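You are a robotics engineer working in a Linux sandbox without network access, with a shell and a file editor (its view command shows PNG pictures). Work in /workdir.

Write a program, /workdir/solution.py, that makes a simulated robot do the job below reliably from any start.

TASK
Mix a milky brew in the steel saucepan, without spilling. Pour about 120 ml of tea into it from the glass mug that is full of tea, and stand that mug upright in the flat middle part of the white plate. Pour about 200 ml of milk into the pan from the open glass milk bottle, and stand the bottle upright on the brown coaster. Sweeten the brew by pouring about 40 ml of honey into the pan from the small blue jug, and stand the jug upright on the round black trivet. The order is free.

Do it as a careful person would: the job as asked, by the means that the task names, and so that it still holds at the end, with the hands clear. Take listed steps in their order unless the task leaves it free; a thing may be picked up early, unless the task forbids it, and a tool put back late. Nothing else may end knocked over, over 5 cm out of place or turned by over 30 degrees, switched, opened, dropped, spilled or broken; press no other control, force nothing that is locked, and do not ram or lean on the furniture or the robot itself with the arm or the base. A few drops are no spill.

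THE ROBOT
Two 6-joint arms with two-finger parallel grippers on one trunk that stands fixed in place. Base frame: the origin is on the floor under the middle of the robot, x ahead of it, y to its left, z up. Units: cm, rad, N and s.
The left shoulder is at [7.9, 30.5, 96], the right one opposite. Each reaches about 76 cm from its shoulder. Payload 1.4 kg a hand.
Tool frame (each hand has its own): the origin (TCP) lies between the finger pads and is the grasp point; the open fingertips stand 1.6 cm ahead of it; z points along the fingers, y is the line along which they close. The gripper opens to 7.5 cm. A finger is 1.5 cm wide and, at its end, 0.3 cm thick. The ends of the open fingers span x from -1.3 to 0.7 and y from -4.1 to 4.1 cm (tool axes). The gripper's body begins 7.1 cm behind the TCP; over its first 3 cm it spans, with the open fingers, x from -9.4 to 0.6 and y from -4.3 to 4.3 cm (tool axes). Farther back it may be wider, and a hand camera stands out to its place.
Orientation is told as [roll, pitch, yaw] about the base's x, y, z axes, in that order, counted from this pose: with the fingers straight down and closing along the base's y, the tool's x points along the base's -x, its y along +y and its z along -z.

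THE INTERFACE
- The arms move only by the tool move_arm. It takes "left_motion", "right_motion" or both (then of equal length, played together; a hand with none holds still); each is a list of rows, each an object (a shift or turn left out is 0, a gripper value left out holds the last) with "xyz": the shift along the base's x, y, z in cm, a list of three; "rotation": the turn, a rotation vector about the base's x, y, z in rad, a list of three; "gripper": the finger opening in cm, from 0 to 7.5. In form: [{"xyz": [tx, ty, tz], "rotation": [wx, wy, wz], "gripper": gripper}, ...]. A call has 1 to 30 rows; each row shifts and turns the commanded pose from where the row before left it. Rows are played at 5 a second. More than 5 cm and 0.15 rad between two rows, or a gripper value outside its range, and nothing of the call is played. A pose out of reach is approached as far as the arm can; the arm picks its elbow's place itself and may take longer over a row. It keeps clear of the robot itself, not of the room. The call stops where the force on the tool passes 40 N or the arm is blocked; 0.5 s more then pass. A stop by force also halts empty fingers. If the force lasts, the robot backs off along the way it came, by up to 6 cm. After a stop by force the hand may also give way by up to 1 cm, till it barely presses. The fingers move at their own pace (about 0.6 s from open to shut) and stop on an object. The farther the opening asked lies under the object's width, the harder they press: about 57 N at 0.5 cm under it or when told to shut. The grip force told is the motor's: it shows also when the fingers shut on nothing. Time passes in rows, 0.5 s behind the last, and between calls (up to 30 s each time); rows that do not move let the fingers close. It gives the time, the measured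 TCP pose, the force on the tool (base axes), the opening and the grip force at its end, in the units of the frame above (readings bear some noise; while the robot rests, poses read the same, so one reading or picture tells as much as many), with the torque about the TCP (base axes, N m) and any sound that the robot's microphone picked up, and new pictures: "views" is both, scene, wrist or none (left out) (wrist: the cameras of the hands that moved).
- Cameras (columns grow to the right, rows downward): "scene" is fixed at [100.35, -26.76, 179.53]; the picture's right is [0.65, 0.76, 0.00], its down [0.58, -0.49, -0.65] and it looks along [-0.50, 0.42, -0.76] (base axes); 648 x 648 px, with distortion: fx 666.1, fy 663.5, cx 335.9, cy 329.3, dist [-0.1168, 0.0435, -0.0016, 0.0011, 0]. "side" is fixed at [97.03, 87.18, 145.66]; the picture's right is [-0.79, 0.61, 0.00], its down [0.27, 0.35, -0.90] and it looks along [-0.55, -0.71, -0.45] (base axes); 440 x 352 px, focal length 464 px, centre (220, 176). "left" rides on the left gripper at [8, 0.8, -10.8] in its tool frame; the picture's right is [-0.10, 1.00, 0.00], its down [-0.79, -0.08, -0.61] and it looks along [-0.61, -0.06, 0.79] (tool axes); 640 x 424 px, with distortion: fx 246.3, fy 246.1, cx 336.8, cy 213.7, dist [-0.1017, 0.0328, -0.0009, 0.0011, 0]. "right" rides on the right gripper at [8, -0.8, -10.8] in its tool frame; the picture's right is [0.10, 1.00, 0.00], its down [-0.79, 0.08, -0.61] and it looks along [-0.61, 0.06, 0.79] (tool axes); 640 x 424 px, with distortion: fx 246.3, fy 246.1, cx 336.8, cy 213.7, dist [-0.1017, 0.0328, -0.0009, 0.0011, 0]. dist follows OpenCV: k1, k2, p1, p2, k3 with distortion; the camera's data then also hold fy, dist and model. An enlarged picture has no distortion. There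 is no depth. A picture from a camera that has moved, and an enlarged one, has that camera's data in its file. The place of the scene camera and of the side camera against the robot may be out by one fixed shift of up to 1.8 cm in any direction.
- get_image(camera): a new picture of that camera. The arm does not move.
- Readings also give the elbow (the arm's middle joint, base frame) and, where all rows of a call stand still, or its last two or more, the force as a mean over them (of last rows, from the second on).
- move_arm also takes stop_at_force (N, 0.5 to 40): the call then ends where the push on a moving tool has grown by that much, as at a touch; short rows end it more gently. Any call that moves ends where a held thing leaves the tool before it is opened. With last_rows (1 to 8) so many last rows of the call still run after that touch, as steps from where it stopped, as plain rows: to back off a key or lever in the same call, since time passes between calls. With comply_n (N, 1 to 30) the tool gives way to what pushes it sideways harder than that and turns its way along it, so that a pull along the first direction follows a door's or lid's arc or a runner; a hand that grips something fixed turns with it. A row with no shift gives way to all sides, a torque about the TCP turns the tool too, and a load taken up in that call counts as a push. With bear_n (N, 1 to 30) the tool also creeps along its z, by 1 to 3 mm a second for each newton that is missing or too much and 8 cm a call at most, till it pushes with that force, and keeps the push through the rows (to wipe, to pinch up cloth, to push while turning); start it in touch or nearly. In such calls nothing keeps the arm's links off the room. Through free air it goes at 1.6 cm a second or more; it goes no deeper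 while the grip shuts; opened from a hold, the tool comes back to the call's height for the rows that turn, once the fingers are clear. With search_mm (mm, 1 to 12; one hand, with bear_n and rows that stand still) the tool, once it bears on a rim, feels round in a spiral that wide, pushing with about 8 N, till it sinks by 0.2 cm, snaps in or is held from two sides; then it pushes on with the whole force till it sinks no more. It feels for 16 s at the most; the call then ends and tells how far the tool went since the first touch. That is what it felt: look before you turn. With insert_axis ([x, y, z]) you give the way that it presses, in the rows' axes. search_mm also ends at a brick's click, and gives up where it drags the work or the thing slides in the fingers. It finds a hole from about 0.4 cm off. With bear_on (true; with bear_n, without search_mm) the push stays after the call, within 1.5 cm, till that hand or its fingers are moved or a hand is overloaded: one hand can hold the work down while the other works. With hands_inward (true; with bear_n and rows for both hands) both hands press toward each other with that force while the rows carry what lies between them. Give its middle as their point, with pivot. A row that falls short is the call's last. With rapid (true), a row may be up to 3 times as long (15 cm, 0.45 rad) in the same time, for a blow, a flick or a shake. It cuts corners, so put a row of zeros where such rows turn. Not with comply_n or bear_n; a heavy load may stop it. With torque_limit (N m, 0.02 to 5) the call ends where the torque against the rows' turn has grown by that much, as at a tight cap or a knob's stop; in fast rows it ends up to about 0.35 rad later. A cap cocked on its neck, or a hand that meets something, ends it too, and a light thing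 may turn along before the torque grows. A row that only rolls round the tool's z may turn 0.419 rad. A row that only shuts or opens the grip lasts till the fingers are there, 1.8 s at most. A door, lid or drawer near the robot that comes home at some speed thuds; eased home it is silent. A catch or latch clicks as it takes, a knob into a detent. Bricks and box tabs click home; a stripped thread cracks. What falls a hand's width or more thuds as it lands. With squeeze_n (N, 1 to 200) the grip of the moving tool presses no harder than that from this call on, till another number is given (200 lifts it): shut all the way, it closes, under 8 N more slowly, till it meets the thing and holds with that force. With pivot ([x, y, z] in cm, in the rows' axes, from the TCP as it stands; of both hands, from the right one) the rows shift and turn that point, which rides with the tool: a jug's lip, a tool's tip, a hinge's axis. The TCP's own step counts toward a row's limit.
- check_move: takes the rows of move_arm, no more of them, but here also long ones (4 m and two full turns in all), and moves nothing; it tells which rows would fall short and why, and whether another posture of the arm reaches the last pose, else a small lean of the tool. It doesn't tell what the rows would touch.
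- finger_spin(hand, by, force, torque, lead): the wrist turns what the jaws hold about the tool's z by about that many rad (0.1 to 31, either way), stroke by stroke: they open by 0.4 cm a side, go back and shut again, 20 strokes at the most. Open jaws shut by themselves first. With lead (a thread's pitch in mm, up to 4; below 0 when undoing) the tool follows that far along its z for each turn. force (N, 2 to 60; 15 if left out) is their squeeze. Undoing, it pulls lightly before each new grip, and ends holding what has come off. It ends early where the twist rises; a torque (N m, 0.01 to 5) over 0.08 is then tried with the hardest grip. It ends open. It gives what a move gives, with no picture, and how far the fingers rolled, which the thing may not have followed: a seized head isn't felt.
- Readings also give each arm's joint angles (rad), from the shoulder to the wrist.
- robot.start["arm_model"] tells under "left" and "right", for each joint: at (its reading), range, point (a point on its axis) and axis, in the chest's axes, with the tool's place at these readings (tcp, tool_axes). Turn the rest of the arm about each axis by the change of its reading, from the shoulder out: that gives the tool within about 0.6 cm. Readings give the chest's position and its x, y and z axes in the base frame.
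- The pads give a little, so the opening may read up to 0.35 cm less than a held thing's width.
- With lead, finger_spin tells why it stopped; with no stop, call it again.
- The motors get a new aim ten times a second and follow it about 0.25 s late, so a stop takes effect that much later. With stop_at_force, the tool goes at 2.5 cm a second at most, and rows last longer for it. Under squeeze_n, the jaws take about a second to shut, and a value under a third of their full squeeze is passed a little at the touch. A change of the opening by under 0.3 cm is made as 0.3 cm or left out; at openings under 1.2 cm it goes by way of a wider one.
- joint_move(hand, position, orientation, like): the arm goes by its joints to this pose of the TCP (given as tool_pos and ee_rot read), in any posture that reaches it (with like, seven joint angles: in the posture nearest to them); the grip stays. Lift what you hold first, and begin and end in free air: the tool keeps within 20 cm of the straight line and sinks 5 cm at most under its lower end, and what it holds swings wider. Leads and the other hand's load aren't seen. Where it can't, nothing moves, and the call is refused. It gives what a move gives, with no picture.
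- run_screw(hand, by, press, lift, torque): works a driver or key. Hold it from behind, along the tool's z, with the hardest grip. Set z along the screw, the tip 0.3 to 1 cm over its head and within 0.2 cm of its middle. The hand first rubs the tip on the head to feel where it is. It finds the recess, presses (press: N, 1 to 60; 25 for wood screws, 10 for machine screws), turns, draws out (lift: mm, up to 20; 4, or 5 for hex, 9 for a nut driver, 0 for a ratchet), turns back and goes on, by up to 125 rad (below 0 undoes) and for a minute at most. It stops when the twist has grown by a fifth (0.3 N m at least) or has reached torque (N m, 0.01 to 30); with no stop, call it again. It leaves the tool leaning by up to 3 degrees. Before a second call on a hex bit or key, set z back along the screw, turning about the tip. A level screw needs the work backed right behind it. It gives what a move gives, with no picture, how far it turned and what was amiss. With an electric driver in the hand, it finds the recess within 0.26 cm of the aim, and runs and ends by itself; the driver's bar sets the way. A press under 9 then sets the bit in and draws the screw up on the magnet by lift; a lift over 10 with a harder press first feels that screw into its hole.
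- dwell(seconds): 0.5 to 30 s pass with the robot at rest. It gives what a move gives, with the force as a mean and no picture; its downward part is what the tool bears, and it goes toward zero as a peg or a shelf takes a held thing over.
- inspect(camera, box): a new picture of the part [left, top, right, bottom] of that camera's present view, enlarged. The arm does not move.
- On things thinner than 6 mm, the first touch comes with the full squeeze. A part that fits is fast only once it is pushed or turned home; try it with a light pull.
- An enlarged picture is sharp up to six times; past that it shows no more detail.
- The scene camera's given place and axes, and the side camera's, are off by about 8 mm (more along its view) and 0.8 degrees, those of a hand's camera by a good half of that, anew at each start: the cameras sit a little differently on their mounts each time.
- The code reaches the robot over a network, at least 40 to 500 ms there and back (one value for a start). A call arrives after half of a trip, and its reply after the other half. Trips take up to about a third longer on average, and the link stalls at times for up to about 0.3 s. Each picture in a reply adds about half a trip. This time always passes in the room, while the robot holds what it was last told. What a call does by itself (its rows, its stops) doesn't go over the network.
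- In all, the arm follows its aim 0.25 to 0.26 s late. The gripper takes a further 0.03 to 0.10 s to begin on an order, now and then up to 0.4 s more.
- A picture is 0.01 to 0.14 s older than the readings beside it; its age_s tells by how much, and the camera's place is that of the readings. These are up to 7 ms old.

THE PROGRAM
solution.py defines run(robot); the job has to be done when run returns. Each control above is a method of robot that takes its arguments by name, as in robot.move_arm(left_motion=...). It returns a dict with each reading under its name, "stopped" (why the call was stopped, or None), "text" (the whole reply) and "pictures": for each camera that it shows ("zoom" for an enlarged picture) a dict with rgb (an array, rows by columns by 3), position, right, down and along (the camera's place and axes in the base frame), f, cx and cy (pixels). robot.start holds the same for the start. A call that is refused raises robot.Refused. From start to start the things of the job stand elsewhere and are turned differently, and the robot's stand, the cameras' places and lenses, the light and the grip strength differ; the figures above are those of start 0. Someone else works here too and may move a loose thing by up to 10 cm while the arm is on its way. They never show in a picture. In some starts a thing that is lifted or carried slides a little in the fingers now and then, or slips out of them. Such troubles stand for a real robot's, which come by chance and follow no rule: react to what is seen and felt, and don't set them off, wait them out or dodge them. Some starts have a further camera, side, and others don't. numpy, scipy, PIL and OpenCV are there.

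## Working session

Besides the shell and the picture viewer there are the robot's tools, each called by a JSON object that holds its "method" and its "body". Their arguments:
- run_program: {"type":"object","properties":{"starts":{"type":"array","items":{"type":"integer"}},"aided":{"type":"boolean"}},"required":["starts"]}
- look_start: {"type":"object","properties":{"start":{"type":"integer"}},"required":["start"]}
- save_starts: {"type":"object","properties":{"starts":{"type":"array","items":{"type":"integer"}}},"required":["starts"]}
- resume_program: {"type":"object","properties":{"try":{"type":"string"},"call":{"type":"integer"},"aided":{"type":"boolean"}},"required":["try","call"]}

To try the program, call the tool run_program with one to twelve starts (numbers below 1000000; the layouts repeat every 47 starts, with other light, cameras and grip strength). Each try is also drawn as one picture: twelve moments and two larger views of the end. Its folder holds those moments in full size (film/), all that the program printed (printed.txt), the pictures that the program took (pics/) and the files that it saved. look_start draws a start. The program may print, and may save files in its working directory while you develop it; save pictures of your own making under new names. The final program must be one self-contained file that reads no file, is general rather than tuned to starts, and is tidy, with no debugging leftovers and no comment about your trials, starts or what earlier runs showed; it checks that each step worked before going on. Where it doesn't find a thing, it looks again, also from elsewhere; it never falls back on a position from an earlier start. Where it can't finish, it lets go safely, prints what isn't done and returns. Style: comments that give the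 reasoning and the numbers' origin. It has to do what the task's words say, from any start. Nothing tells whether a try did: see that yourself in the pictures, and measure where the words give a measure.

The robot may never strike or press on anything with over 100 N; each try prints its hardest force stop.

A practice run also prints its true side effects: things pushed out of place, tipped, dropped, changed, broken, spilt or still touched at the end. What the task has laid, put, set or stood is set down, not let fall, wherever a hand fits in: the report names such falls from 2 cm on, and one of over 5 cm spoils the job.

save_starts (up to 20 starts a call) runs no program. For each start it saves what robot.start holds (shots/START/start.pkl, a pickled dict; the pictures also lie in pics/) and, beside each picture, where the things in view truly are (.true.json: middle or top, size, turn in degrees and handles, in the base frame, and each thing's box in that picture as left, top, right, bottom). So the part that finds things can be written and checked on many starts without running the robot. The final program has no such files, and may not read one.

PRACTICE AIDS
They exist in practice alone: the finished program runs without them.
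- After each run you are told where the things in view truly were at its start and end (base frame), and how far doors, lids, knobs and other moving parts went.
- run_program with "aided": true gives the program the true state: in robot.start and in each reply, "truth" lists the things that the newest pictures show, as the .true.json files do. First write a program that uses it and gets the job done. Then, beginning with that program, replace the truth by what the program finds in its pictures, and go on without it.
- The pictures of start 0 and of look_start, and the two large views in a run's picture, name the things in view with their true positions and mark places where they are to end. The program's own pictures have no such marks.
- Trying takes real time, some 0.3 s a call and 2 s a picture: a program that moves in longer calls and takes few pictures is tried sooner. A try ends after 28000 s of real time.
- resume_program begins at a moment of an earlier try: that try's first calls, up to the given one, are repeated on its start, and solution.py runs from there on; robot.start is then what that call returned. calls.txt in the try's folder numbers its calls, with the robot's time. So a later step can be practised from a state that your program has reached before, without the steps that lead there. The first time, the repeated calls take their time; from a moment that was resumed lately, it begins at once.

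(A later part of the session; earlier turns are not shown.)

View /workdir/viz/m1.png

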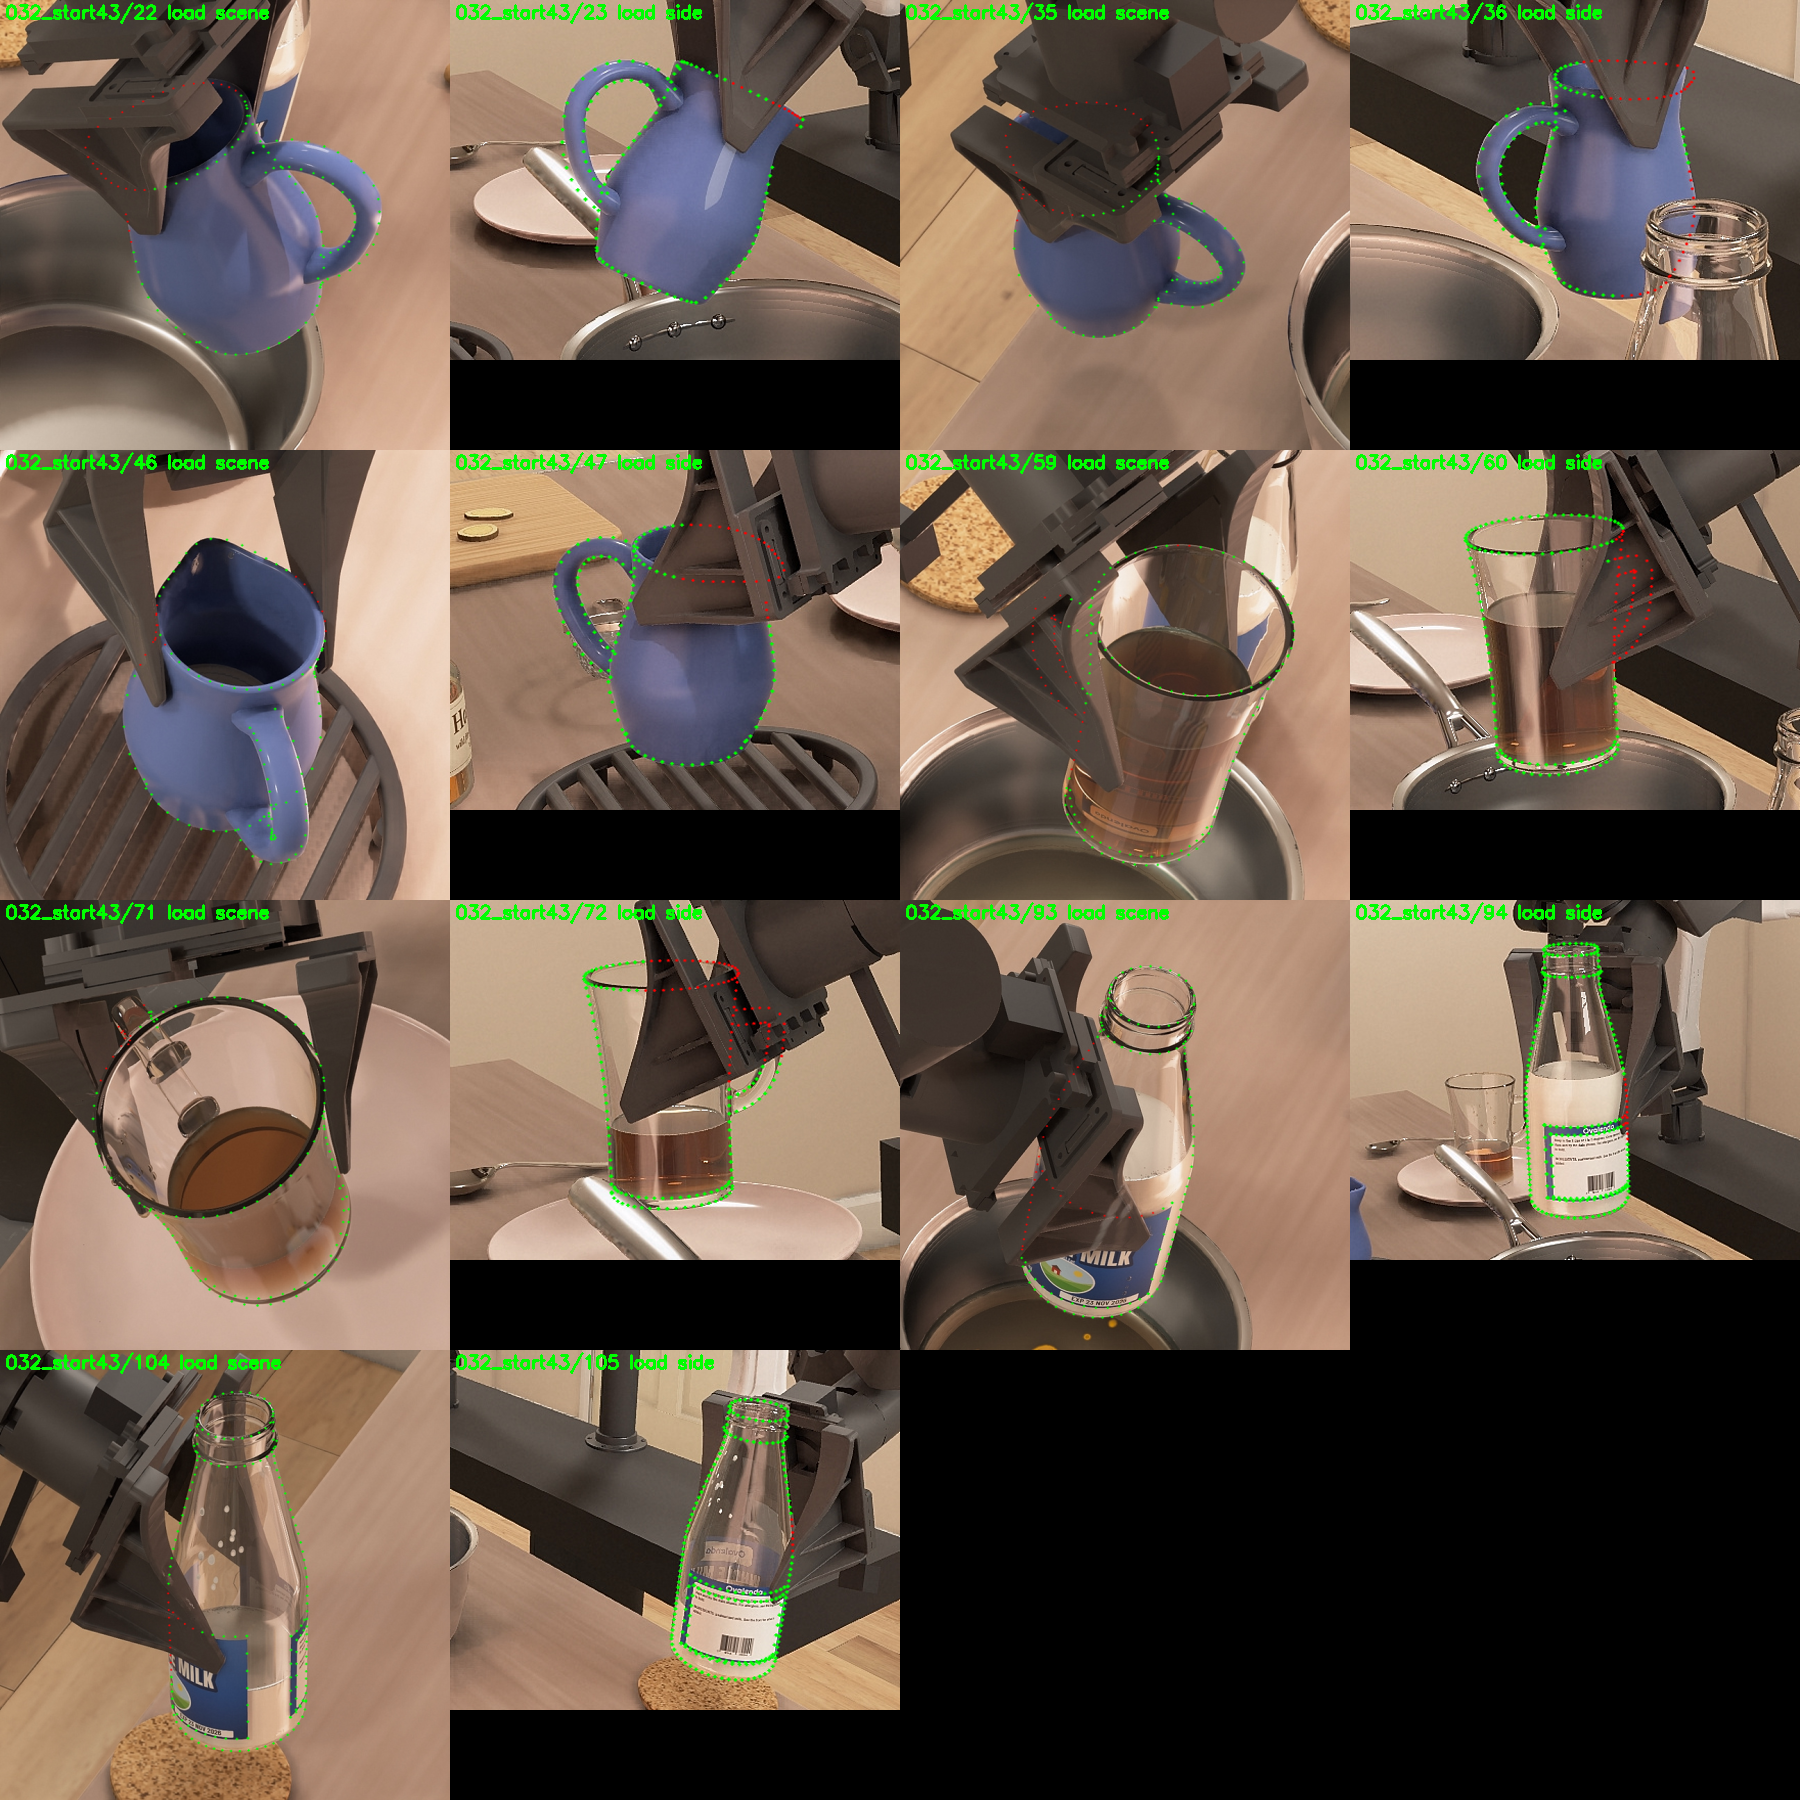

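{"method": "run_program", "body": {"starts": [94,95,96,97,100,101,102,103,104,105,106,129]}}

```text
start 94: the program ran to its end; ended at 641 s after 345 calls; force stops 0; side effects: none; picture: runs/033_start94/film.png
truly, at the start (base frame, cm): glass mug middle [51.1, 5.9, 96.1], turned -135.0 degrees; steel saucepan middle [57.0, 16.0, 96.2], turned -90.0 degrees; white plate top [44.9, -16.2, 90.8], turned -97.0 degrees; glass milk bottle middle [61.6, 47.4, 99.4], turned 92.0 degrees; coaster top [46.0, 52.7, 90.6], turned -179.0 degrees; milk jug middle [40.3, 22.8, 95.0], turned 63.0 degrees; trivet top [70.0, 2.0, 91.8], turned -90.0 degrees; teaspoon middle [45.0, -40.0, 90.7], turned 0.0 degrees; white plate middle [44.9, -16.2, 91.0], turned -97.0 degrees; coaster middle [46.0, 52.7, 90.3], turned -179.0 degrees; tea cupboard drawer middle [59.2, -37.5, 77.9], slid to 0.0 (shut 0.0, open 47.5); top drawer unit drawer middle [59.1, 25.0, 77.9], slid to 0.0 (shut 0.0, open 47.5); tea strainer middle [66.5, -25.0, 92.4], turned 82.0 degrees; second drawer unit drawer middle [59.1, 25.0, 63.5], slid to 0.0 (shut 0.0, open 47.5); ginger slice middle [69.8, -49.2, 91.7], turned -90.0 degrees; ginger slice middle [68.2, -53.7, 91.7], turned -43.0 degrees
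truly, at the end (base frame, cm): glass mug middle [44.5, -16.1, 96.9], turned 136.0 degrees; steel saucepan middle [57.2, 15.9, 96.2], turned -89.0 degrees; white plate top [44.9, -16.2, 90.8], turned -97.0 degrees; glass milk bottle middle [46.0, 52.7, 100.0], turned -168.0 degrees; coaster top [46.2, 52.8, 90.6], turned -179.0 degrees; milk jug middle [72.3, 1.0, 96.8], turned 51.0 degrees; trivet top [70.0, 2.0, 91.8], turned -90.0 degrees; coaster middle [46.2, 52.8, 90.3], turned -179.0 degrees; teaspoon middle [45.0, -40.0, 90.7], turned 0.0 degrees
truly, parts that move: tea cupboard drawer slides from 0 (shut) to 475 (open) mm: 0 at the start, 0 to 0 on the way, 0 at the end; top drawer unit drawer slides from 0 (shut) to 475 (open) mm: 0 at the start, 0 to 0 on the way, 0 at the end; second drawer unit drawer slides from 0 (shut) to 475 (open) mm: 0 at the start, 0 to 0 on the way, 0 at the end; cooktop plus key slides from 0 (shut) to 2 (open) mm: -0 at the start, -0 to -0 on the way, -0 at the end; cooktop minus key slides from 0 (shut) to 2 (open) mm: -0 at the start, -0 to -0 on the way, -0 at the end; cooktop power key slides from 0 (shut) to 2 (open) mm: -0 at the start, -0 to -0 on the way, -0 at the end
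jug top 79.9; mug 211 -> 121 bias 5.2; bottle 336 -> 209 bias 4.4; t 639 calls 345

start 95: the program ran to its end; ended at 664 s after 393 calls; force stops 0; side effects: none; picture: runs/033_start95/film.png
truly, at the start (base frame, cm): glass mug middle [51.1, -14.1, 96.1], turned -135.0 degrees; steel saucepan middle [57.0, -4.0, 96.2], turned -90.0 degrees; white plate top [46.7, -38.1, 90.8], turned -100.0 degrees; glass milk bottle middle [51.9, 38.1, 99.4], turned -1.0 degrees; coaster top [40.3, 28.5, 90.6], turned -175.0 degrees; milk jug middle [38.4, -11.1, 95.0], turned -98.0 degrees; trivet top [77.1, -11.6, 91.8], turned 87.0 degrees; coaster middle [40.3, 28.5, 90.3], turned -175.0 degrees; white plate middle [46.7, -38.1, 91.0], turned -100.0 degrees; teaspoon middle [45.0, -60.0, 90.7], turned 0.0 degrees; tea strainer middle [66.5, -45.0, 92.4], turned 82.0 degrees; top drawer unit drawer middle [59.1, 5.0, 77.9], slid to 0.0 (shut 0.0, open 47.5); tea cupboard drawer middle [59.2, -57.5, 77.9], slid to 0.0 (shut 0.0, open 47.5); cooktop plus key middle [67.8, 47.6, 95.8], slid to -0.0 (shut 0.0, open 0.2); cooktop minus key middle [67.8, 52.7, 95.8], slid to -0.0 (shut 0.0, open 0.2)
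truly, at the end (base frame, cm): glass mug middle [45.5, -38.3, 96.9], turned -166.0 degrees; steel saucepan middle [57.3, -4.1, 96.2], turned -88.0 degrees; white plate top [46.7, -38.1, 90.8], turned -100.0 degrees; glass milk bottle middle [40.4, 28.3, 100.0], turned 38.0 degrees; coaster top [40.4, 28.5, 90.6], turned -175.0 degrees; milk jug middle [72.2, -11.9, 96.8], turned 30.0 degrees; trivet top [77.1, -11.6, 91.8], turned 86.0 degrees; coaster middle [40.4, 28.5, 90.3], turned -175.0 degrees; white plate middle [46.7, -38.1, 91.0], turned -100.0 degrees; teaspoon middle [45.0, -60.0, 90.7], turned 0.0 degrees
truly, parts that move: top drawer unit drawer slides from 0 (shut) to 475 (open) mm: 0 at the start, 0 to 0 on the way, 0 at the end; tea cupboard drawer slides from 0 (shut) to 475 (open) mm: 0 at the start, 0 to 0 on the way, 0 at the end; cooktop plus key slides from 0 (shut) to 2 (open) mm: -0 at the start, -0 to -0 on the way, -0 at the end; cooktop minus key slides from 0 (shut) to 2 (open) mm: -0 at the start, -0 to -0 on the way, -0 at the end; second drawer unit drawer slides from 0 (shut) to 475 (open) mm: 0 at the start, 0 to 0 on the way, 0 at the end; cooktop power key slides from 0 (shut) to 2 (open) mm: -0 at the start, -0 to -0 on the way, -0 at the end
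jug top 79.6; mug 195 -> 116 bias 3.1; bottle 336 -> 200 bias 4.6; t 663 calls 393

start 96: the program ran to its end; ended at 760 s after 508 calls; force stops 0; side effects: none; picture: runs/033_start96/film.png
truly, at the start (base frame, cm): glass mug middle [51.1, -4.1, 96.1], turned -135.0 degrees; steel saucepan middle [57.0, 6.0, 96.2], turned -90.0 degrees; white plate top [49.0, -21.0, 90.8], turned -90.0 degrees; glass milk bottle middle [65.6, 30.7, 99.4], turned 99.0 degrees; coaster top [42.4, 31.5, 90.6], turned 96.0 degrees; milk jug middle [40.2, 17.4, 95.0], turned 78.0 degrees; trivet top [70.0, -8.0, 91.8], turned -90.0 degrees; coaster middle [42.4, 31.5, 90.3], turned 96.0 degrees; white plate middle [49.0, -21.0, 91.0], turned -90.0 degrees; teaspoon middle [45.0, -50.0, 90.7], turned 0.0 degrees; top drawer unit drawer middle [59.1, 15.0, 77.9], slid to 0.0 (shut 0.0, open 47.5); tea cupboard drawer middle [59.2, -47.5, 77.9], slid to 0.0 (shut 0.0, open 47.5); tea strainer middle [66.5, -35.0, 92.4], turned 82.0 degrees; second drawer unit drawer middle [59.1, 15.0, 63.5], slid to 0.0 (shut 0.0, open 47.5)
truly, at the end (base frame, cm): glass mug middle [48.9, -21.9, 96.9], turned -93.0 degrees; steel saucepan middle [57.4, 5.9, 96.2], turned -88.0 degrees; white plate top [49.0, -21.0, 90.8], turned -90.0 degrees; glass milk bottle middle [43.0, 32.1, 100.0], turned 160.0 degrees; coaster top [42.8, 31.5, 90.6], turned 96.0 degrees; milk jug middle [71.7, -7.3, 96.8], turned 22.0 degrees; trivet top [70.0, -8.0, 91.8], turned -90.0 degrees; coaster middle [42.8, 31.5, 90.3], turned 96.0 degrees; teaspoon middle [45.0, -50.0, 90.7], turned 0.0 degrees
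truly, parts that move: top drawer unit drawer slides from 0 (shut) to 475 (open) mm: 0 at the start, 0 to 0 on the way, 0 at the end; tea cupboard drawer slides from 0 (shut) to 475 (open) mm: 0 at the start, 0 to 0 on the way, 0 at the end; second drawer unit drawer slides from 0 (shut) to 475 (open) mm: 0 at the start, 0 to 0 on the way, 0 at the end; cooktop plus key slides from 0 (shut) to 2 (open) mm: -0 at the start, -0 to -0 on the way, -0 at the end; cooktop minus key slides from 0 (shut) to 2 (open) mm: -0 at the start, -0 to -0 on the way, -0 at the end
Trouble: the jug slipped out of the right hand
jug top 82.8; mug 208 -> 116 bias 3.6; bottle 342 -> 201 bias 4.2; t 757 calls 508

start 97: the program ran to its end; ended at 511 s after 326 calls; force stops 0; side effects: none; picture: runs/033_start97/film.png
truly, at the start (base frame, cm): glass mug middle [46.1, 5.9, 96.1], turned -135.0 degrees; steel saucepan middle [52.0, 16.0, 96.2], turned -90.0 degrees; white plate top [39.9, -21.6, 90.8], turned -16.0 degrees; glass milk bottle middle [62.6, 45.0, 99.4], turned -9.0 degrees; coaster top [38.6, 57.4, 90.6], turned -25.0 degrees; milk jug middle [34.5, 26.7, 95.0], turned 73.0 degrees; trivet top [65.0, 2.0, 91.8], turned -90.0 degrees; teaspoon middle [40.0, -40.0, 90.7], turned 0.0 degrees; coaster middle [38.6, 57.4, 90.3], turned -25.0 degrees; white plate middle [39.9, -21.6, 91.0], turned -16.0 degrees; top drawer unit drawer middle [54.1, 25.0, 77.9], slid to 0.0 (shut 0.0, open 47.5); tea cupboard drawer middle [54.2, -37.5, 77.9], slid to 0.0 (shut 0.0, open 47.5)
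truly, at the end (base frame, cm): glass mug middle [39.5, -20.2, 96.9], turned 134.0 degrees; steel saucepan middle [52.0, 16.0, 96.2], turned -90.0 degrees; white plate top [39.9, -21.6, 90.8], turned -15.0 degrees; glass milk bottle middle [38.5, 57.7, 100.0], turned 82.0 degrees; coaster top [38.7, 57.5, 90.6], turned -25.0 degrees; milk jug middle [66.5, 2.7, 96.8], turned 22.0 degrees; trivet top [65.0, 2.0, 91.8], turned -90.0 degrees; coaster middle [38.7, 57.5, 90.3], turned -25.0 degrees; teaspoon middle [40.0, -40.0, 90.7], turned 0.0 degrees; white plate middle [39.9, -21.6, 91.0], turned -15.0 degrees
truly, parts that move: top drawer unit drawer slides from 0 (shut) to 475 (open) mm: 0 at the start, 0 to 0 on the way, 0 at the end; tea cupboard drawer slides from 0 (shut) to 475 (open) mm: 0 at the start, 0 to 0 on the way, 0 at the end; second drawer unit drawer slides from 0 (shut) to 475 (open) mm: 0 at the start, 0 to 0 on the way, 0 at the end; cooktop plus key slides from 0 (shut) to 2 (open) mm: -0 at the start, -0 to -0 on the way, -0 at the end; cooktop minus key slides from 0 (shut) to 2 (open) mm: -0 at the start, -0 to -0 on the way, -0 at the end; cooktop power key slides from 0 (shut) to 2 (open) mm: -0 at the start, -0 to -0 on the way, -0 at the end
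jug top 79.9; mug 198 -> 118 bias 2.5; bottle 344 -> 208 bias 4.0; t 510 calls 326

start 100: the program ran to its end; ended at 618 s after 364 calls; force stops 0; side effects: none; picture: runs/033_start100/film.png
truly, at the start (base frame, cm): glass mug middle [51.1, 5.9, 96.1], turned -135.0 degrees; steel saucepan middle [57.0, 16.0, 96.2], turned -90.0 degrees; white plate top [49.0, -11.0, 90.8], turned -90.0 degrees; glass milk bottle middle [56.1, 52.9, 99.4], turned -27.0 degrees; coaster top [43.2, 49.0, 90.6], turned 108.0 degrees; milk jug middle [39.8, 20.4, 95.0], turned 105.0 degrees; trivet top [70.0, 2.0, 91.8], turned -90.0 degrees; coaster middle [43.2, 49.0, 90.3], turned 108.0 degrees; teaspoon middle [45.0, -40.0, 90.7], turned 0.0 degrees; white plate middle [49.0, -11.0, 91.0], turned -90.0 degrees; tea cupboard drawer middle [59.2, -37.5, 77.9], slid to 0.0 (shut 0.0, open 47.5); top drawer unit drawer middle [59.1, 25.0, 77.9], slid to 0.0 (shut 0.0, open 47.5); tea strainer middle [66.5, -25.0, 92.4], turned 82.0 degrees; second drawer unit drawer middle [59.1, 25.0, 63.5], slid to 0.0 (shut 0.0, open 47.5); ginger slice middle [69.8, -49.2, 91.7], turned -90.0 degrees; ginger slice middle [68.2, -53.7, 91.7], turned -43.0 degrees
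truly, at the end (base frame, cm): glass mug middle [48.3, -10.6, 96.9], turned 145.0 degrees; steel saucepan middle [57.0, 16.0, 96.2], turned -90.0 degrees; glass milk bottle middle [43.6, 49.1, 100.0], turned -11.0 degrees; coaster top [43.5, 49.1, 90.6], turned 108.0 degrees; milk jug middle [71.1, 0.6, 96.8], turned 26.0 degrees; trivet top [70.0, 2.0, 91.8], turned -90.0 degrees; coaster middle [43.5, 49.1, 90.3], turned 108.0 degrees; teaspoon middle [45.0, -40.0, 90.7], turned 0.0 degrees
truly, parts that move: tea cupboard drawer slides from 0 (shut) to 475 (open) mm: 0 at the start, 0 to 0 on the way, 0 at the end; top drawer unit drawer slides from 0 (shut) to 475 (open) mm: 0 at the start, 0 to 0 on the way, 0 at the end; second drawer unit drawer slides from 0 (shut) to 475 (open) mm: 0 at the start, 0 to 0 on the way, 0 at the end; cooktop plus key slides from 0 (shut) to 2 (open) mm: -0 at the start, -0 to -0 on the way, -0 at the end; cooktop minus key slides from 0 (shut) to 2 (open) mm: -0 at the start, -0 to -0 on the way, -0 at the end; cooktop power key slides from 0 (shut) to 2 (open) mm: -0 at the start, -0 to -0 on the way, -0 at the end
jug top 85.1; mug 205 -> 114 bias 5.6; bottle 338 -> 210 bias 1.2; t 616 calls 364

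start 101: the program ran to its end; ended at 920 s after 473 calls; force stops 0; side effects: none; picture: runs/033_start101/film.png
truly, at the start (base frame, cm): glass mug middle [51.1, -4.1, 96.1], turned -135.0 degrees; steel saucepan middle [57.0, 6.0, 96.2], turned -90.0 degrees; white plate top [46.7, -27.4, 90.8], turned 69.0 degrees; glass milk bottle middle [50.8, 46.6, 99.4], turned 129.0 degrees; coaster top [50.2, 33.4, 90.6], turned -13.0 degrees; milk jug middle [41.6, 12.8, 95.0], turned 80.0 degrees; trivet top [70.0, -8.0, 91.8], turned -90.0 degrees; white plate middle [46.7, -27.4, 91.0], turned 69.0 degrees; coaster middle [50.2, 33.4, 90.3], turned -13.0 degrees; teaspoon middle [45.0, -50.0, 90.7], turned 0.0 degrees; top drawer unit drawer middle [59.1, 15.0, 77.9], slid to 0.0 (shut 0.0, open 47.5); tea cupboard drawer middle [59.2, -47.5, 77.9], slid to 0.0 (shut 0.0, open 47.5); tea strainer middle [66.5, -35.0, 92.4], turned 82.0 degrees; second drawer unit drawer middle [59.1, 15.0, 63.5], slid to 0.0 (shut 0.0, open 47.5)
truly, at the end (base frame, cm): glass mug middle [45.7, -27.7, 96.9], turned -158.0 degrees; steel saucepan middle [57.5, 5.9, 96.2], turned -88.0 degrees; white plate top [46.7, -27.4, 90.8], turned 69.0 degrees; glass milk bottle middle [50.4, 33.5, 100.0], turned 112.0 degrees; milk jug middle [72.1, -8.2, 96.8], turned 4.0 degrees; trivet top [70.0, -8.0, 91.8], turned -90.0 degrees; teaspoon middle [45.0, -50.0, 90.7], turned 0.0 degrees; white plate middle [46.7, -27.4, 91.0], turned 69.0 degrees; coaster middle [50.4, 33.2, 90.3], turned -12.0 degrees
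truly, parts that move: top drawer unit drawer slides from 0 (shut) to 475 (open) mm: 0 at the start, 0 to 0 on the way, 0 at the end; tea cupboard drawer slides from 0 (shut) to 475 (open) mm: 0 at the start, 0 to 0 on the way, 0 at the end; second drawer unit drawer slides from 0 (shut) to 475 (open) mm: 0 at the start, 0 to 0 on the way, 0 at the end; cooktop plus key slides from 0 (shut) to 2 (open) mm: -0 at the start, -0 to -0 on the way, -0 at the end; cooktop minus key slides from 0 (shut) to 2 (open) mm: -0 at the start, -0 to -0 on the way, -0 at the end; cooktop power key slides from 0 (shut) to 2 (open) mm: -0 at the start, -0 to -0 on the way, -0 at the end
jug top 79.8; mug 205 -> 114 bias 3.6; bottle 340 -> 201 bias 3.9; t 914 calls 473

start 102: the program ran to its end; ended at 527 s after 314 calls; force stops 0; side effects: none; picture: runs/033_start102/film.png
truly, at the start (base frame, cm): glass mug middle [51.1, -24.1, 96.1], turned -135.0 degrees; steel saucepan middle [57.0, -14.0, 96.2], turned -90.0 degrees; white plate top [49.0, -41.0, 90.8], turned -90.0 degrees; glass milk bottle middle [40.3, 14.3, 99.4], turned 174.0 degrees; coaster top [46.1, 27.3, 90.6], turned -68.0 degrees; milk jug middle [38.9, -9.5, 95.0], turned 70.0 degrees; trivet top [70.0, -28.0, 91.8], turned -90.0 degrees; coaster middle [46.1, 27.3, 90.3], turned -68.0 degrees; white plate middle [49.0, -41.0, 91.0], turned -90.0 degrees; cooktop plus key middle [67.8, 37.6, 95.8], slid to -0.0 (shut 0.0, open 0.2); top drawer unit drawer middle [59.1, -5.0, 77.9], slid to 0.0 (shut 0.0, open 47.5); trivet middle [70.0, -28.0, 90.9], turned -90.0 degrees; cooktop minus key middle [67.8, 42.7, 95.8], slid to -0.0 (shut 0.0, open 0.2); pan cupboard drawer middle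 [59.2, 57.5, 77.9], slid to 0.0 (shut 0.0, open 47.5); tea strainer middle [66.5, -55.0, 92.4], turned 82.0 degrees
truly, at the end (base frame, cm): glass mug middle [51.1, -24.1, 96.1], turned -135.0 degrees; steel saucepan middle [57.0, -14.0, 96.2], turned -90.0 degrees; white plate top [49.0, -41.0, 90.8], turned -90.0 degrees; glass milk bottle middle [46.7, 27.3, 100.0], turned -121.0 degrees; coaster top [46.3, 27.3, 90.6], turned -68.0 degrees; milk jug middle [70.8, -27.0, 96.8], turned 40.0 degrees; trivet top [70.0, -28.0, 91.8], turned -90.0 degrees; white plate middle [49.0, -41.0, 91.0], turned -90.0 degrees; coaster middle [46.3, 27.3, 90.3], turned -68.0 degrees; teaspoon middle [45.0, -70.0, 90.7], turned 0.0 degrees
truly, parts that move: cooktop plus key slides from 0 (shut) to 2 (open) mm: -0 at the start, -0 to -0 on the way, -0 at the end; top drawer unit drawer slides from 0 (shut) to 475 (open) mm: 0 at the start, 0 to 0 on the way, 0 at the end; cooktop minus key slides from 0 (shut) to 2 (open) mm: -0 at the start, -0 to -0 on the way, -0 at the end; pan cupboard drawer slides from 0 (shut) to 475 (open) mm: 0 at the start, 0 to 0 on the way, 0 at the end; second drawer unit drawer slides from 0 (shut) to 475 (open) mm: 0 at the start, 0 to 0 on the way, 0 at the end
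jug top 79.6; bottle 342 -> 193 bias 4.4; Not done: mug
t 525 calls 314

start 103: the program ran to its end; ended at 688 s after 372 calls; force stops 0; side effects: none; picture: runs/033_start103/film.png
truly, at the start (base frame, cm): glass mug middle [51.1, 10.9, 96.1], turned -135.0 degrees; steel saucepan middle [57.0, 21.0, 96.2], turned -90.0 degrees; white plate top [47.3, -12.3, 90.8], turned 165.0 degrees; glass milk bottle middle [56.1, 61.7, 99.4], turned 2.0 degrees; coaster top [40.7, 62.5, 90.6], turned 28.0 degrees; milk jug middle [39.1, 25.9, 95.0], turned 93.0 degrees; trivet top [70.0, 7.0, 91.8], turned -90.0 degrees; white plate middle [47.3, -12.3, 91.0], turned 165.0 degrees; coaster middle [40.7, 62.5, 90.3], turned 28.0 degrees; tea cupboard drawer middle [59.2, -32.5, 77.9], slid to 0.0 (shut 0.0, open 47.5); top drawer unit drawer middle [59.1, 30.0, 77.9], slid to 0.0 (shut 0.0, open 47.5); tea strainer middle [66.5, -20.0, 92.4], turned 82.0 degrees; second drawer unit drawer middle [59.1, 30.0, 63.5], slid to 0.0 (shut 0.0, open 47.5); ginger slice middle [69.8, -44.2, 91.7], turned -90.0 degrees; ginger slice middle [68.2, -48.7, 91.7], turned -43.0 degrees
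truly, at the end (base frame, cm): glass mug middle [46.6, -11.4, 96.9], turned 136.0 degrees; steel saucepan middle [57.0, 21.0, 96.2], turned -90.0 degrees; white plate top [47.3, -12.3, 90.8], turned 165.0 degrees; glass milk bottle middle [41.5, 62.1, 100.0], turned 19.0 degrees; coaster top [40.8, 62.6, 90.6], turned 28.0 degrees; milk jug middle [69.9, 4.5, 96.8], turned 59.0 degrees; trivet top [70.0, 7.0, 91.8], turned -90.0 degrees; coaster middle [40.8, 62.6, 90.3], turned 28.0 degrees
truly, parts that move: tea cupboard drawer slides from 0 (shut) to 475 (open) mm: 0 at the start, 0 to 0 on the way, 0 at the end; top drawer unit drawer slides from 0 (shut) to 475 (open) mm: 0 at the start, 0 to 0 on the way, 0 at the end; second drawer unit drawer slides from 0 (shut) to 475 (open) mm: 0 at the start, 0 to 0 on the way, 0 at the end; cooktop plus key slides from 0 (shut) to 2 (open) mm: -0 at the start, -0 to -0 on the way, -0 at the end; cooktop minus key slides from 0 (shut) to 2 (open) mm: -0 at the start, -0 to -0 on the way, -0 at the end; cooktop power key slides from 0 (shut) to 2 (open) mm: -0 at the start, -0 to -0 on the way, -0 at the end; pan cupboard drawer slides from 0 (shut) to 475 (open) mm: 0 at the start, 0 to 0 on the way, 0 at the end
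jug top 75.7; mug 211 -> 119 bias 3.4; bottle 355 -> 197 bias 1.9; t 686 calls 372

start 104: the program ran to its end; ended at 582 s after 373 calls; force stops 0; side effects: none; picture: runs/033_start104/film.png
truly, at the start (base frame, cm): glass mug middle [51.1, -4.1, 96.1], turned -135.0 degrees; steel saucepan middle [57.0, 6.0, 96.2], turned -90.0 degrees; white plate top [48.7, -27.6, 90.8], turned 174.0 degrees; glass milk bottle middle [48.4, 45.2, 99.4], turned -175.0 degrees; coaster top [40.7, 32.0, 90.6], turned -107.0 degrees; milk jug middle [39.3, 14.8, 95.0], turned 115.0 degrees; trivet top [70.0, -8.0, 91.8], turned -90.0 degrees; coaster middle [40.7, 32.0, 90.3], turned -107.0 degrees; white plate middle [48.7, -27.6, 91.0], turned 174.0 degrees; teaspoon middle [45.0, -50.0, 90.7], turned 0.0 degrees; top drawer unit drawer middle [59.1, 15.0, 77.9], slid to 0.0 (shut 0.0, open 47.5); tea cupboard drawer middle [59.2, -47.5, 77.9], slid to 0.0 (shut 0.0, open 47.5); tea strainer middle [66.5, -35.0, 92.4], turned 82.0 degrees; second drawer unit drawer middle [59.1, 15.0, 63.5], slid to 0.0 (shut 0.0, open 47.5)
truly, at the end (base frame, cm): glass mug middle [47.6, -27.9, 96.9], turned -160.0 degrees; steel saucepan middle [57.2, 5.9, 96.2], turned -89.0 degrees; white plate top [48.7, -27.6, 90.8], turned 174.0 degrees; glass milk bottle middle [41.0, 31.9, 100.0], turned 122.0 degrees; coaster top [40.9, 32.0, 90.6], turned -107.0 degrees; milk jug middle [71.3, -6.7, 96.8], turned 21.0 degrees; trivet top [70.0, -8.0, 91.8], turned -90.0 degrees; coaster middle [40.9, 32.0, 90.3], turned -107.0 degrees; teaspoon middle [45.0, -50.0, 90.7], turned 0.0 degrees; white plate middle [48.7, -27.6, 91.0], turned 174.0 degrees
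truly, parts that move: top drawer unit drawer slides from 0 (shut) to 475 (open) mm: 0 at the start, 0 to 0 on the way, 0 at the end; tea cupboard drawer slides from 0 (shut) to 475 (open) mm: 0 at the start, 0 to 0 on the way, 0 at the end; second drawer unit drawer slides from 0 (shut) to 475 (open) mm: 0 at the start, 0 to 0 on the way, 0 at the end; cooktop plus key slides from 0 (shut) to 2 (open) mm: -0 at the start, -0 to -0 on the way, -0 at the end; pan cupboard drawer slides from 0 (shut) to 475 (open) mm: 0 at the start, 0 to 0 on the way, 0 at the end; cooktop minus key slides from 0 (shut) to 2 (open) mm: -0 at the start, -0 to -0 on the way, -0 at the end
jug top 80.8; mug 198 -> 118 bias 2.2; bottle 340 -> 204 bias 3.8; t 580 calls 373

start 105: the program ran to its end; ended at 518 s after 342 calls; force stops 0; side effects: none; picture: runs/033_start105/film.png
truly, at the start (base frame, cm): glass mug middle [56.1, 10.9, 96.1], turned -135.0 degrees; steel saucepan middle [62.0, 21.0, 96.2], turned -90.0 degrees; white plate top [51.6, -16.3, 90.8], turned 12.0 degrees; glass milk bottle middle [59.0, 49.0, 99.4], turned 93.0 degrees; coaster top [45.1, 47.2, 90.6], turned -106.0 degrees; milk jug middle [43.4, 30.5, 95.0], turned -81.0 degrees; trivet top [75.0, 7.0, 91.8], turned -90.0 degrees; teaspoon middle [50.0, -35.0, 90.7], turned 0.0 degrees; white plate middle [51.6, -16.3, 91.0], turned 12.0 degrees; coaster middle [45.1, 47.2, 90.3], turned -106.0 degrees; tea cupboard drawer middle [64.2, -32.5, 77.9], slid to 0.0 (shut 0.0, open 47.5); top drawer unit drawer middle [64.1, 30.0, 77.9], slid to 0.0 (shut 0.0, open 47.5); second drawer unit drawer middle [64.1, 30.0, 63.5], slid to 0.0 (shut 0.0, open 47.5); tea strainer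 middle [71.5, -20.0, 92.4], turned 82.0 degrees
truly, at the end (base frame, cm): glass mug middle [50.7, -16.5, 96.9], turned 159.0 degrees; steel saucepan middle [61.7, 21.0, 96.2], turned -91.0 degrees; white plate top [51.6, -16.3, 90.8], turned 12.0 degrees; glass milk bottle middle [45.4, 48.0, 100.0], turned 90.0 degrees; coaster top [45.3, 47.3, 90.6], turned -106.0 degrees; milk jug middle [72.9, 7.6, 96.8], turned -19.0 degrees; trivet top [75.0, 7.0, 91.8], turned -90.0 degrees; coaster middle [45.3, 47.3, 90.3], turned -106.0 degrees; teaspoon middle [50.0, -35.0, 90.7], turned 0.0 degrees
truly, parts that move: tea cupboard drawer slides from 0 (shut) to 475 (open) mm: 0 at the start, 0 to 0 on the way, 0 at the end; top drawer unit drawer slides from 0 (shut) to 475 (open) mm: 0 at the start, 0 to 0 on the way, 0 at the end; second drawer unit drawer slides from 0 (shut) to 475 (open) mm: 0 at the start, 0 to 0 on the way, 0 at the end; cooktop plus key slides from 0 (shut) to 2 (open) mm: -0 at the start, -0 to -0 on the way, -0 at the end; cooktop minus key slides from 0 (shut) to 2 (open) mm: -0 at the start, -0 to -0 on the way, -0 at the end
mug 207 -> 120 bias 2.1; Trouble: not where it was: pan
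jug top 80.7; Trouble: not where it was: pan
bottle 339 -> 214 bias 4.4; t 516 calls 342

start 106: the program ran to its end; ended at 789 s after 439 calls; force stops 0; side effects: none; picture: runs/033_start106/film.png
truly, at the start (base frame, cm): glass mug middle [56.1, 5.9, 96.1], turned -135.0 degrees; steel saucepan middle [62.0, 16.0, 96.2], turned -90.0 degrees; white plate top [54.0, -11.0, 90.8], turned -90.0 degrees; glass milk bottle middle [63.0, 46.7, 99.4], turned 179.0 degrees; coaster top [51.7, 49.6, 90.6], turned 19.0 degrees; milk jug middle [43.2, 19.7, 95.0], turned -90.0 degrees; trivet top [75.0, 2.0, 91.8], turned -90.0 degrees; teaspoon middle [50.0, -40.0, 90.7], turned 0.0 degrees; coaster middle [51.7, 49.6, 90.3], turned 19.0 degrees; white plate middle [54.0, -11.0, 91.0], turned -90.0 degrees; top drawer unit drawer middle [64.1, 25.0, 77.9], slid to 0.0 (shut 0.0, open 47.5); tea cupboard drawer middle [64.2, -37.5, 77.9], slid to 0.0 (shut 0.0, open 47.5); tea strainer middle [71.5, -25.0, 92.4], turned 82.0 degrees; second drawer unit drawer middle [64.1, 25.0, 63.5], slid to 0.0 (shut 0.0, open 47.5)
truly, at the end (base frame, cm): glass mug middle [53.9, -12.4, 96.9], turned -96.0 degrees; steel saucepan middle [62.0, 16.0, 96.2], turned -90.0 degrees; white plate top [54.0, -11.0, 90.8], turned -90.0 degrees; glass milk bottle middle [51.8, 50.5, 100.0], turned -80.0 degrees; coaster top [51.9, 49.7, 90.6], turned 19.0 degrees; milk jug middle [72.6, -1.8, 96.8], turned -139.0 degrees; trivet top [75.0, 2.0, 91.8], turned -90.0 degrees; coaster middle [51.9, 49.7, 90.3], turned 19.0 degrees; teaspoon middle [50.0, -40.0, 90.7], turned 0.0 degrees
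truly, parts that move: top drawer unit drawer slides from 0 (shut) to 475 (open) mm: 0 at the start, 0 to 0 on the way, 0 at the end; tea cupboard drawer slides from 0 (shut) to 475 (open) mm: 0 at the start, 0 to 0 on the way, 0 at the end; second drawer unit drawer slides from 0 (shut) to 475 (open) mm: 0 at the start, 0 to 0 on the way, 0 at the end; cooktop plus key slides from 0 (shut) to 2 (open) mm: -0 at the start, -0 to -0 on the way, -0 at the end; cooktop minus key slides from 0 (shut) to 2 (open) mm: -0 at the start, -0 to -0 on the way, -0 at the end; cooktop power key slides from 0 (shut) to 2 (open) mm: -0 at the start, -0 to -0 on the way, -0 at the end; pan cupboard drawer slides from 0 (shut) to 475 (open) mm: 0 at the start, 0 to 0 on the way, 0 at the end
jug top 79.5; mug 208 -> 116 bias 4.5; bottle 337 -> 210 bias 4.1; t 787 calls 439

start 129: the program ran to its end; ended at 623 s after 396 calls; force stops 0; side effects: none; picture: runs/033_start129/film.png
truly, at the start (base frame, cm): glass mug middle [56.1, 10.9, 96.1], turned -135.0 degrees; steel saucepan middle [62.0, 21.0, 96.2], turned -90.0 degrees; white plate top [54.0, -6.0, 90.8], turned -90.0 degrees; glass milk bottle middle [67.1, 47.7, 99.4], turned -96.0 degrees; coaster top [44.9, 56.4, 90.6], turned -76.0 degrees; milk jug middle [44.5, 27.6, 95.0], turned 90.0 degrees; trivet top [75.0, 7.0, 91.8], turned -90.0 degrees; teaspoon middle [50.0, -35.0, 90.7], turned 0.0 degrees; coaster middle [44.9, 56.4, 90.3], turned -76.0 degrees; white plate middle [54.0, -6.0, 91.0], turned -90.0 degrees; top drawer unit drawer middle [64.1, 30.0, 77.9], slid to 0.0 (shut 0.0, open 47.5); tea cupboard drawer middle [64.2, -32.5, 77.9], slid to 0.0 (shut 0.0, open 47.5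); second drawer unit drawer middle [64.1, 30.0, 63.5], slid to 0.0 (shut 0.0, open 47.5); tea strainer middle [71.5, -20.0, 92.4], turned 82.0 degrees
truly, at the end (base frame, cm): glass mug middle [53.6, -5.3, 96.9], turned 158.0 degrees; steel saucepan middle [62.5, 20.8, 96.2], turned -87.0 degrees; white plate top [54.0, -6.0, 90.8], turned -90.0 degrees; glass milk bottle middle [45.2, 56.9, 100.0], turned -75.0 degrees; coaster top [45.1, 56.6, 90.6], turned -76.0 degrees; milk jug middle [72.8, 9.4, 96.8], turned 38.0 degrees; trivet top [75.0, 7.0, 91.8], turned -90.0 degrees; coaster middle [45.1, 56.6, 90.3], turned -76.0 degrees
truly, parts that move: top drawer unit drawer slides from 0 (shut) to 475 (open) mm: 0 at the start, 0 to 0 on the way, 0 at the end; tea cupboard drawer slides from 0 (shut) to 475 (open) mm: 0 at the start, 0 to 0 on the way, 0 at the end; second drawer unit drawer slides from 0 (shut) to 475 (open) mm: 0 at the start, 0 to 0 on the way, 0 at the end; cooktop plus key slides from 0 (shut) to 2 (open) mm: -0 at the start, -0 to -0 on the way, -0 at the end; cooktop minus key slides from 0 (shut) to 2 (open) mm: -0 at the start, -0 to -0 on the way, -0 at the end
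jug top 80.5; Trouble: the left arm finds no clear way
Trouble: the left hand stays 8.3 cm short of its aim
mug 196 -> 117 bias 2.6; bottle 339 -> 200 bias 15.0; t 622 calls 396
```

```bash
cd /workdir/runs; echo 102; grep -E "^(errand|Trouble|doubt|  found|resect|hand|Not|confirm)" 033_start102/out.txt | cut -c1-130 | head -50; echo 95; grep -E "^(errand jug|put jug|load|down|confirm jug|hand|resect)" 033_start95/out.txt | cut -c1-130 | head -30
```

```text
102
resect by ['jug', 'bottle', 'coaster']
hand left [ 4.03  0.58 -5.55] [ 1.85 -0.5  -0.13] [-12.5    2.68   4.27]
resect by ['trivet', 'plate', 'pan', 'jug', 'bottle']
hand right [-3.26 -1.63 -0.53] [ 0.44 -0.64 -0.28] [-12.96  -2.95   3.66]
resect by ['trivet', 'plate', 'pan', 'jug', 'coaster']
errand jug 1.52 right 8.9 True [ 37.72 -11.57  90.  ]
doubt mug scene 0.7 [ 0.01 -0.04 -0.  ] 0.59
  found (array([0., 0., 0.]), -8) 0.72
doubt pan scene 0.61 [-0.04  0.01  0.  ] 0.77
  found (array([0., 0., 0.]), 0) 0.59
confirm jug scene [ 0.33 -0.15  0.  ] 1.125117300953942 0.9
errand jug 2.14 right 8.4 False None
confirm jug scene [-0.23  0.03  0.  ] -0.23208658495758164 0.78
errand mug -23.23 right 6.0 True None
errand bottle 0.98 right 7.0 True [40.11 13.5  90.  ]
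doubt mug scene 0.7 [ 0.02 -0.04 -0.  ] 0.59
  found (array([-0., -0.,  0.]), -9) 0.72
doubt pan scene 0.64 [-0.05  0.01  0.  ] 0.86
  found (array([-0.02,  0.  ,  0.  ]), 0) 0.64
confirm bottle scene [ 0.67 -0.01  0.  ] 2.8054515697696347 1.2
errand mug -23.23 right 6.0 True None
errand bottle 2.16 left 7.0 False None
doubt mug scene 0.7 [ 0.02 -0.04 -0.  ] 0.59
  found (array([-0., -0.,  0.]), -8) 0.72
confirm bottle scene [0.5  0.07 0.  ] -2.7386710037285713 0.95
doubt mug scene 0.7 [ 0.02 -0.04 -0.  ] 0.59
  found (array([-0., -0.,  0.]), -9) 0.72
errand mug -23.23 right 6.0 True None
Not done: mug
95
resect by ['plate', 'pan', 'jug', 'bottle', 'coaster', 'mug']
hand left [ 1.22 -0.35 -0.39] [-0.98 -1.51 -0.13] [-12.32   2.46   3.51]
resect by ['plate', 'pan', 'jug', 'bottle', 'coaster', 'mug']
hand right [ 0.56  1.8  -3.06] [-1.18 -0.74 -0.18] [-12.27  -2.08   3.77]
resect by ['trivet', 'pan', 'jug', 'bottle', 'coaster', 'mug']
errand jug 0.68 left 8.5 False [38.65 -3.39 90.  ]
put jug [38.65 -3.39 90.  ] 2.18
load scene [-1.05  0.4  -1.1 ] [-2.92  2.82] [0.06 0.03] 0.9
load side [-0.2  -0.3  -0.05] [-0.18 -2.84] [0.06 0.03] 1.02
load shift [-0.27 -0.27  0.  ]
down [-0.14  0.03 -0.03] [-0.28  0.27] 0.4
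confirm jug scene [0.02 0.19 0.  ] -0.1763771120825321 0.92
errand jug 1.18 left 8.9 True [38.65  2.61 90.  ]
load scene [-0.54 -0.76  0.07] [-36.28  22.43] [-34.9   20.05] 0.82
load side [-0.61 -0.19 -0.2 ] [-34.9   22.47] [-34.9   20.05] 0.96
load shift [-0.61 -0.48 -0.21]
put jug [38.65  2.61 90.  ] 2.09
load scene [0.04 0.24 0.24] [-4.88  2.04] [-0.69  0.49] 0.88
load side [ 0.26 -0.42  0.08] [-2.29  2.72] [-0.69  0.49] 0.96
load shift [0.21 0.13 0.27]
down [-0.08  0.13 -0.06] [-0.44  0.17] -0.2
confirm jug scene [-0.03  0.09  0.  ] -0.23800587480610463 0.87
errand jug 1.68 right 8.4 False None
put jug [ 72.79 -13.31  91.8 ] 1.41
load scene [ 0.04 -0.41 -0.56] [-9.05 -8.81] [-9.6  -6.92] 0.74
load side [-0.49 -0.29 -1.46] [-5.87 -7.04] [-9.6  -6.92] 0.81
load shift [-0.29 -0.07 -1.  ]
down [-0.38  0.23  0.37] [-0.77 -0.67] -5.5
confirm jug scene [-1.76  0.15  0.  ] -9.41354196989433 0.86
load scene [ 0.21 -0.32 -0.94] [ 0.29 -0.9 ] [0.39 0.19] 0.96
```

```bash
cd /workdir/runs; grep -E "^(errand|Trouble|travel|pour|put|down|shut|gauge bottle|top bottle|hold bottle|plumb)" 033_start129/out.txt | cut -c1-130; grep -n -B14 "stays 8.3" 033_start129/out.txt | cut -c1-150
```

```text
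travel (-0.5, 3.0, 5.0) 1
travel (-0.5, 3.0, 5.0) 1
errand jug -0.99 right 8.4 False [44.99 26.45 90.  ]
travel (-0.5, 3.0, 5.0) 1
shut jug 6.15
put jug [44.99 26.45 90.  ] 2.2
travel (-0.5, 3.0, 4.9) 1
plumb held None
down [-0.09  0.08 -0.23] [-0.27 -0.11] 0.4
travel (-0.5, 3.0, 5.0) 1
errand jug -0.5 left 8.9 True [44.99 26.45 90.  ]
travel (0.0, 3.0, 0.3) 1
shut jug 6.0
pour jug 1.96
travel (0.0, 2.6, 0.2) 3
plumb held None
put jug [44.99 26.45 90.  ] 2.19
travel (-0.5, 3.0, 5.6) 3
plumb held None
down [ 0.01 -0.11 -0.26] [0.13 0.37] -0.8
travel (-0.5, 3.0, 3.3) 1
errand jug 0.03 left 8.4 False None
travel (-0.5, 3.0, 5.0) 1
shut jug 6.12
put jug [73.31  7.05 91.8 ] 0.1
travel (5.0, 0.0, 1.1) 3
Trouble: the left arm finds no clear way
put jug [73.31  7.05 91.8 ] 0.1
travel (2.0, 0.0, 1.1) 3
Trouble: the left hand stays 8.3 cm short of its aim
put jug [71.65  9.81 91.8 ] -0.37
travel (0.4, 0.1, 5.5) 1
plumb held None
down [ 0.62 -0.16  0.1 ] [-1.15  0.32] -0.0
travel (0.0, 1.1, 0.9) 2
errand mug 1.6 left 6.0 True None
travel (0.3, 2.1, 5.0) 2
plumb None
shut mug 7.05
pour mug 2.02
travel (-0.5, 3.0, 4.4) 3
plumb held [0.93 1.74 0.  ]
put mug [54.92 -4.93 90.8 ] 2.18
travel (-0.4, 2.9, 4.6) 3
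plumb held None
down [ 0.18 -0.05 -0.18] [-0.43  0.29] 0.3
travel (0.0, 2.3, 5.0) 1
errand bottle 0.99 left 7.0 True None
travel (-0.5, 3.0, 5.0) 1
plumb [-0.03 -0.38  0.  ]
shut bottle 6.96
hold bottle [ 0.04  0.09 -0.03] [6.33 1.28 4.31] 0.97 6.96
hold bottle [ 0.04 -0.01 -0.06] [13.88  1.05  7.44] 0.91 6.96
hold bottle [ 0.08 -0.02 -0.03] [5.9  1.01 3.58] 0.91 6.96
pour bottle 1.3
travel (-0.5, 3.0, 2.2) 2
hold bottle [-0.11 -0.02  0.1 ] [6.57 0.69 4.77] 0.93 6.96
plumb held [-0.8   0.45  0.  ]
hold bottle [-0.04 -0.02  0.06] [4.76 0.63 3.78] 0.9 6.96
gauge bottle 337 339 [0.86 0.23]
top bottle 86.5 read 86.0
hold bottle [-0.16 -0.03  0.16] [-3.    0.36 -0.57] 0.71 6.96
gauge bottle 219 269 [0.57 0.19]
top bottle 93.8 read 93.9
hold bottle [-0.13 -0.03  0.14] [-0.28  0.44  0.94] 0.72 6.96
gauge bottle 139 270 [0.7  0.28]
top bottle 102.0 read 101.2
hold bottle [-0.16 -0.01  0.17] [7.72 0.56 4.77] 0.65 6.93
gauge bottle 139 None [0.   0.32]
hold bottle [-0.12 -0.02  0.15] [7.88 1.29 4.4 ] 0.63 6.93
put bottle [45.05 56.95 90.6 ] 2.08
travel (0.0, 2.5, 4.4) 1
hold bottle [-0.01 -0.03  0.01] [7.69 1.3  4.79] 0.8 6.93
plumb held [-0.35 -0.79  0.  ]
down [ 0.14  0.06 -0.42] [-0.52 -0.15] -1.7
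travel (-0.5, 3.0, 5.0) 1
175-hold jug [-0.  0.  0.] [0. 0. 0.] [0.68 0.66] 6.12
176-put jug [73.31  7.05 91.8 ] 0.1
177-travel (2.0, 0.0, 1.1) 3
178-   #180 t=266.8 left n=10 [ 40.64  27.21 112.97] F [-1.4 -0.5 -7.3] w 6.12 52.4 
179-   #182 t=270.8 left n=16 [ 59.24  20.46 113.2 ] F [-3.2  1.  -3.4] w 6.12 51.7 
180-   #183 t=274.7 left n=16 [ 70.74   6.25 110.42] F [ 1.3 -0.7 -1.1] w 6.12 51.6 
181-   #186 t=278.1 left n=12 [ 70.54   5.62 112.1 ] F [ 5.2 -5.4  8.9] w 6.12 51.4 
182-doubt mug scene 0.75 [ 0.51 -1.09  0.  ] 1.0
183-  found (array([ 0.6 , -1.08,  0.  ]), 5) 0.74
184-   #190 t=280.9 left n=7 [ 70.77   5.21 111.76] F [-2.3 -1.5  9.5] w 6.12 51.8 
185-   #191 t=282.2 left n=4 [ 70.79   5.17 111.81] F [ 2.1 -3.6 11.2] w 6.12 51.8 
186-   #192 t=283.6 left n=4 [ 70.79   5.16 111.81] F [ 1.4 -3.2 10.5] w 6.12 51.6 
187-   #193 t=285.0 left n=4 [ 70.83   5.15 111.85] F [ 3.  -4.2 11.2] w 6.12 51.9 
188-   #194 t=289.4 left n=19 [ 70.57   5.16 112.32] F [-3.2  2.3 -3.4] w 6.12 51.8 
189:Trouble: the left hand stays 8.3 cm short of its aim
```

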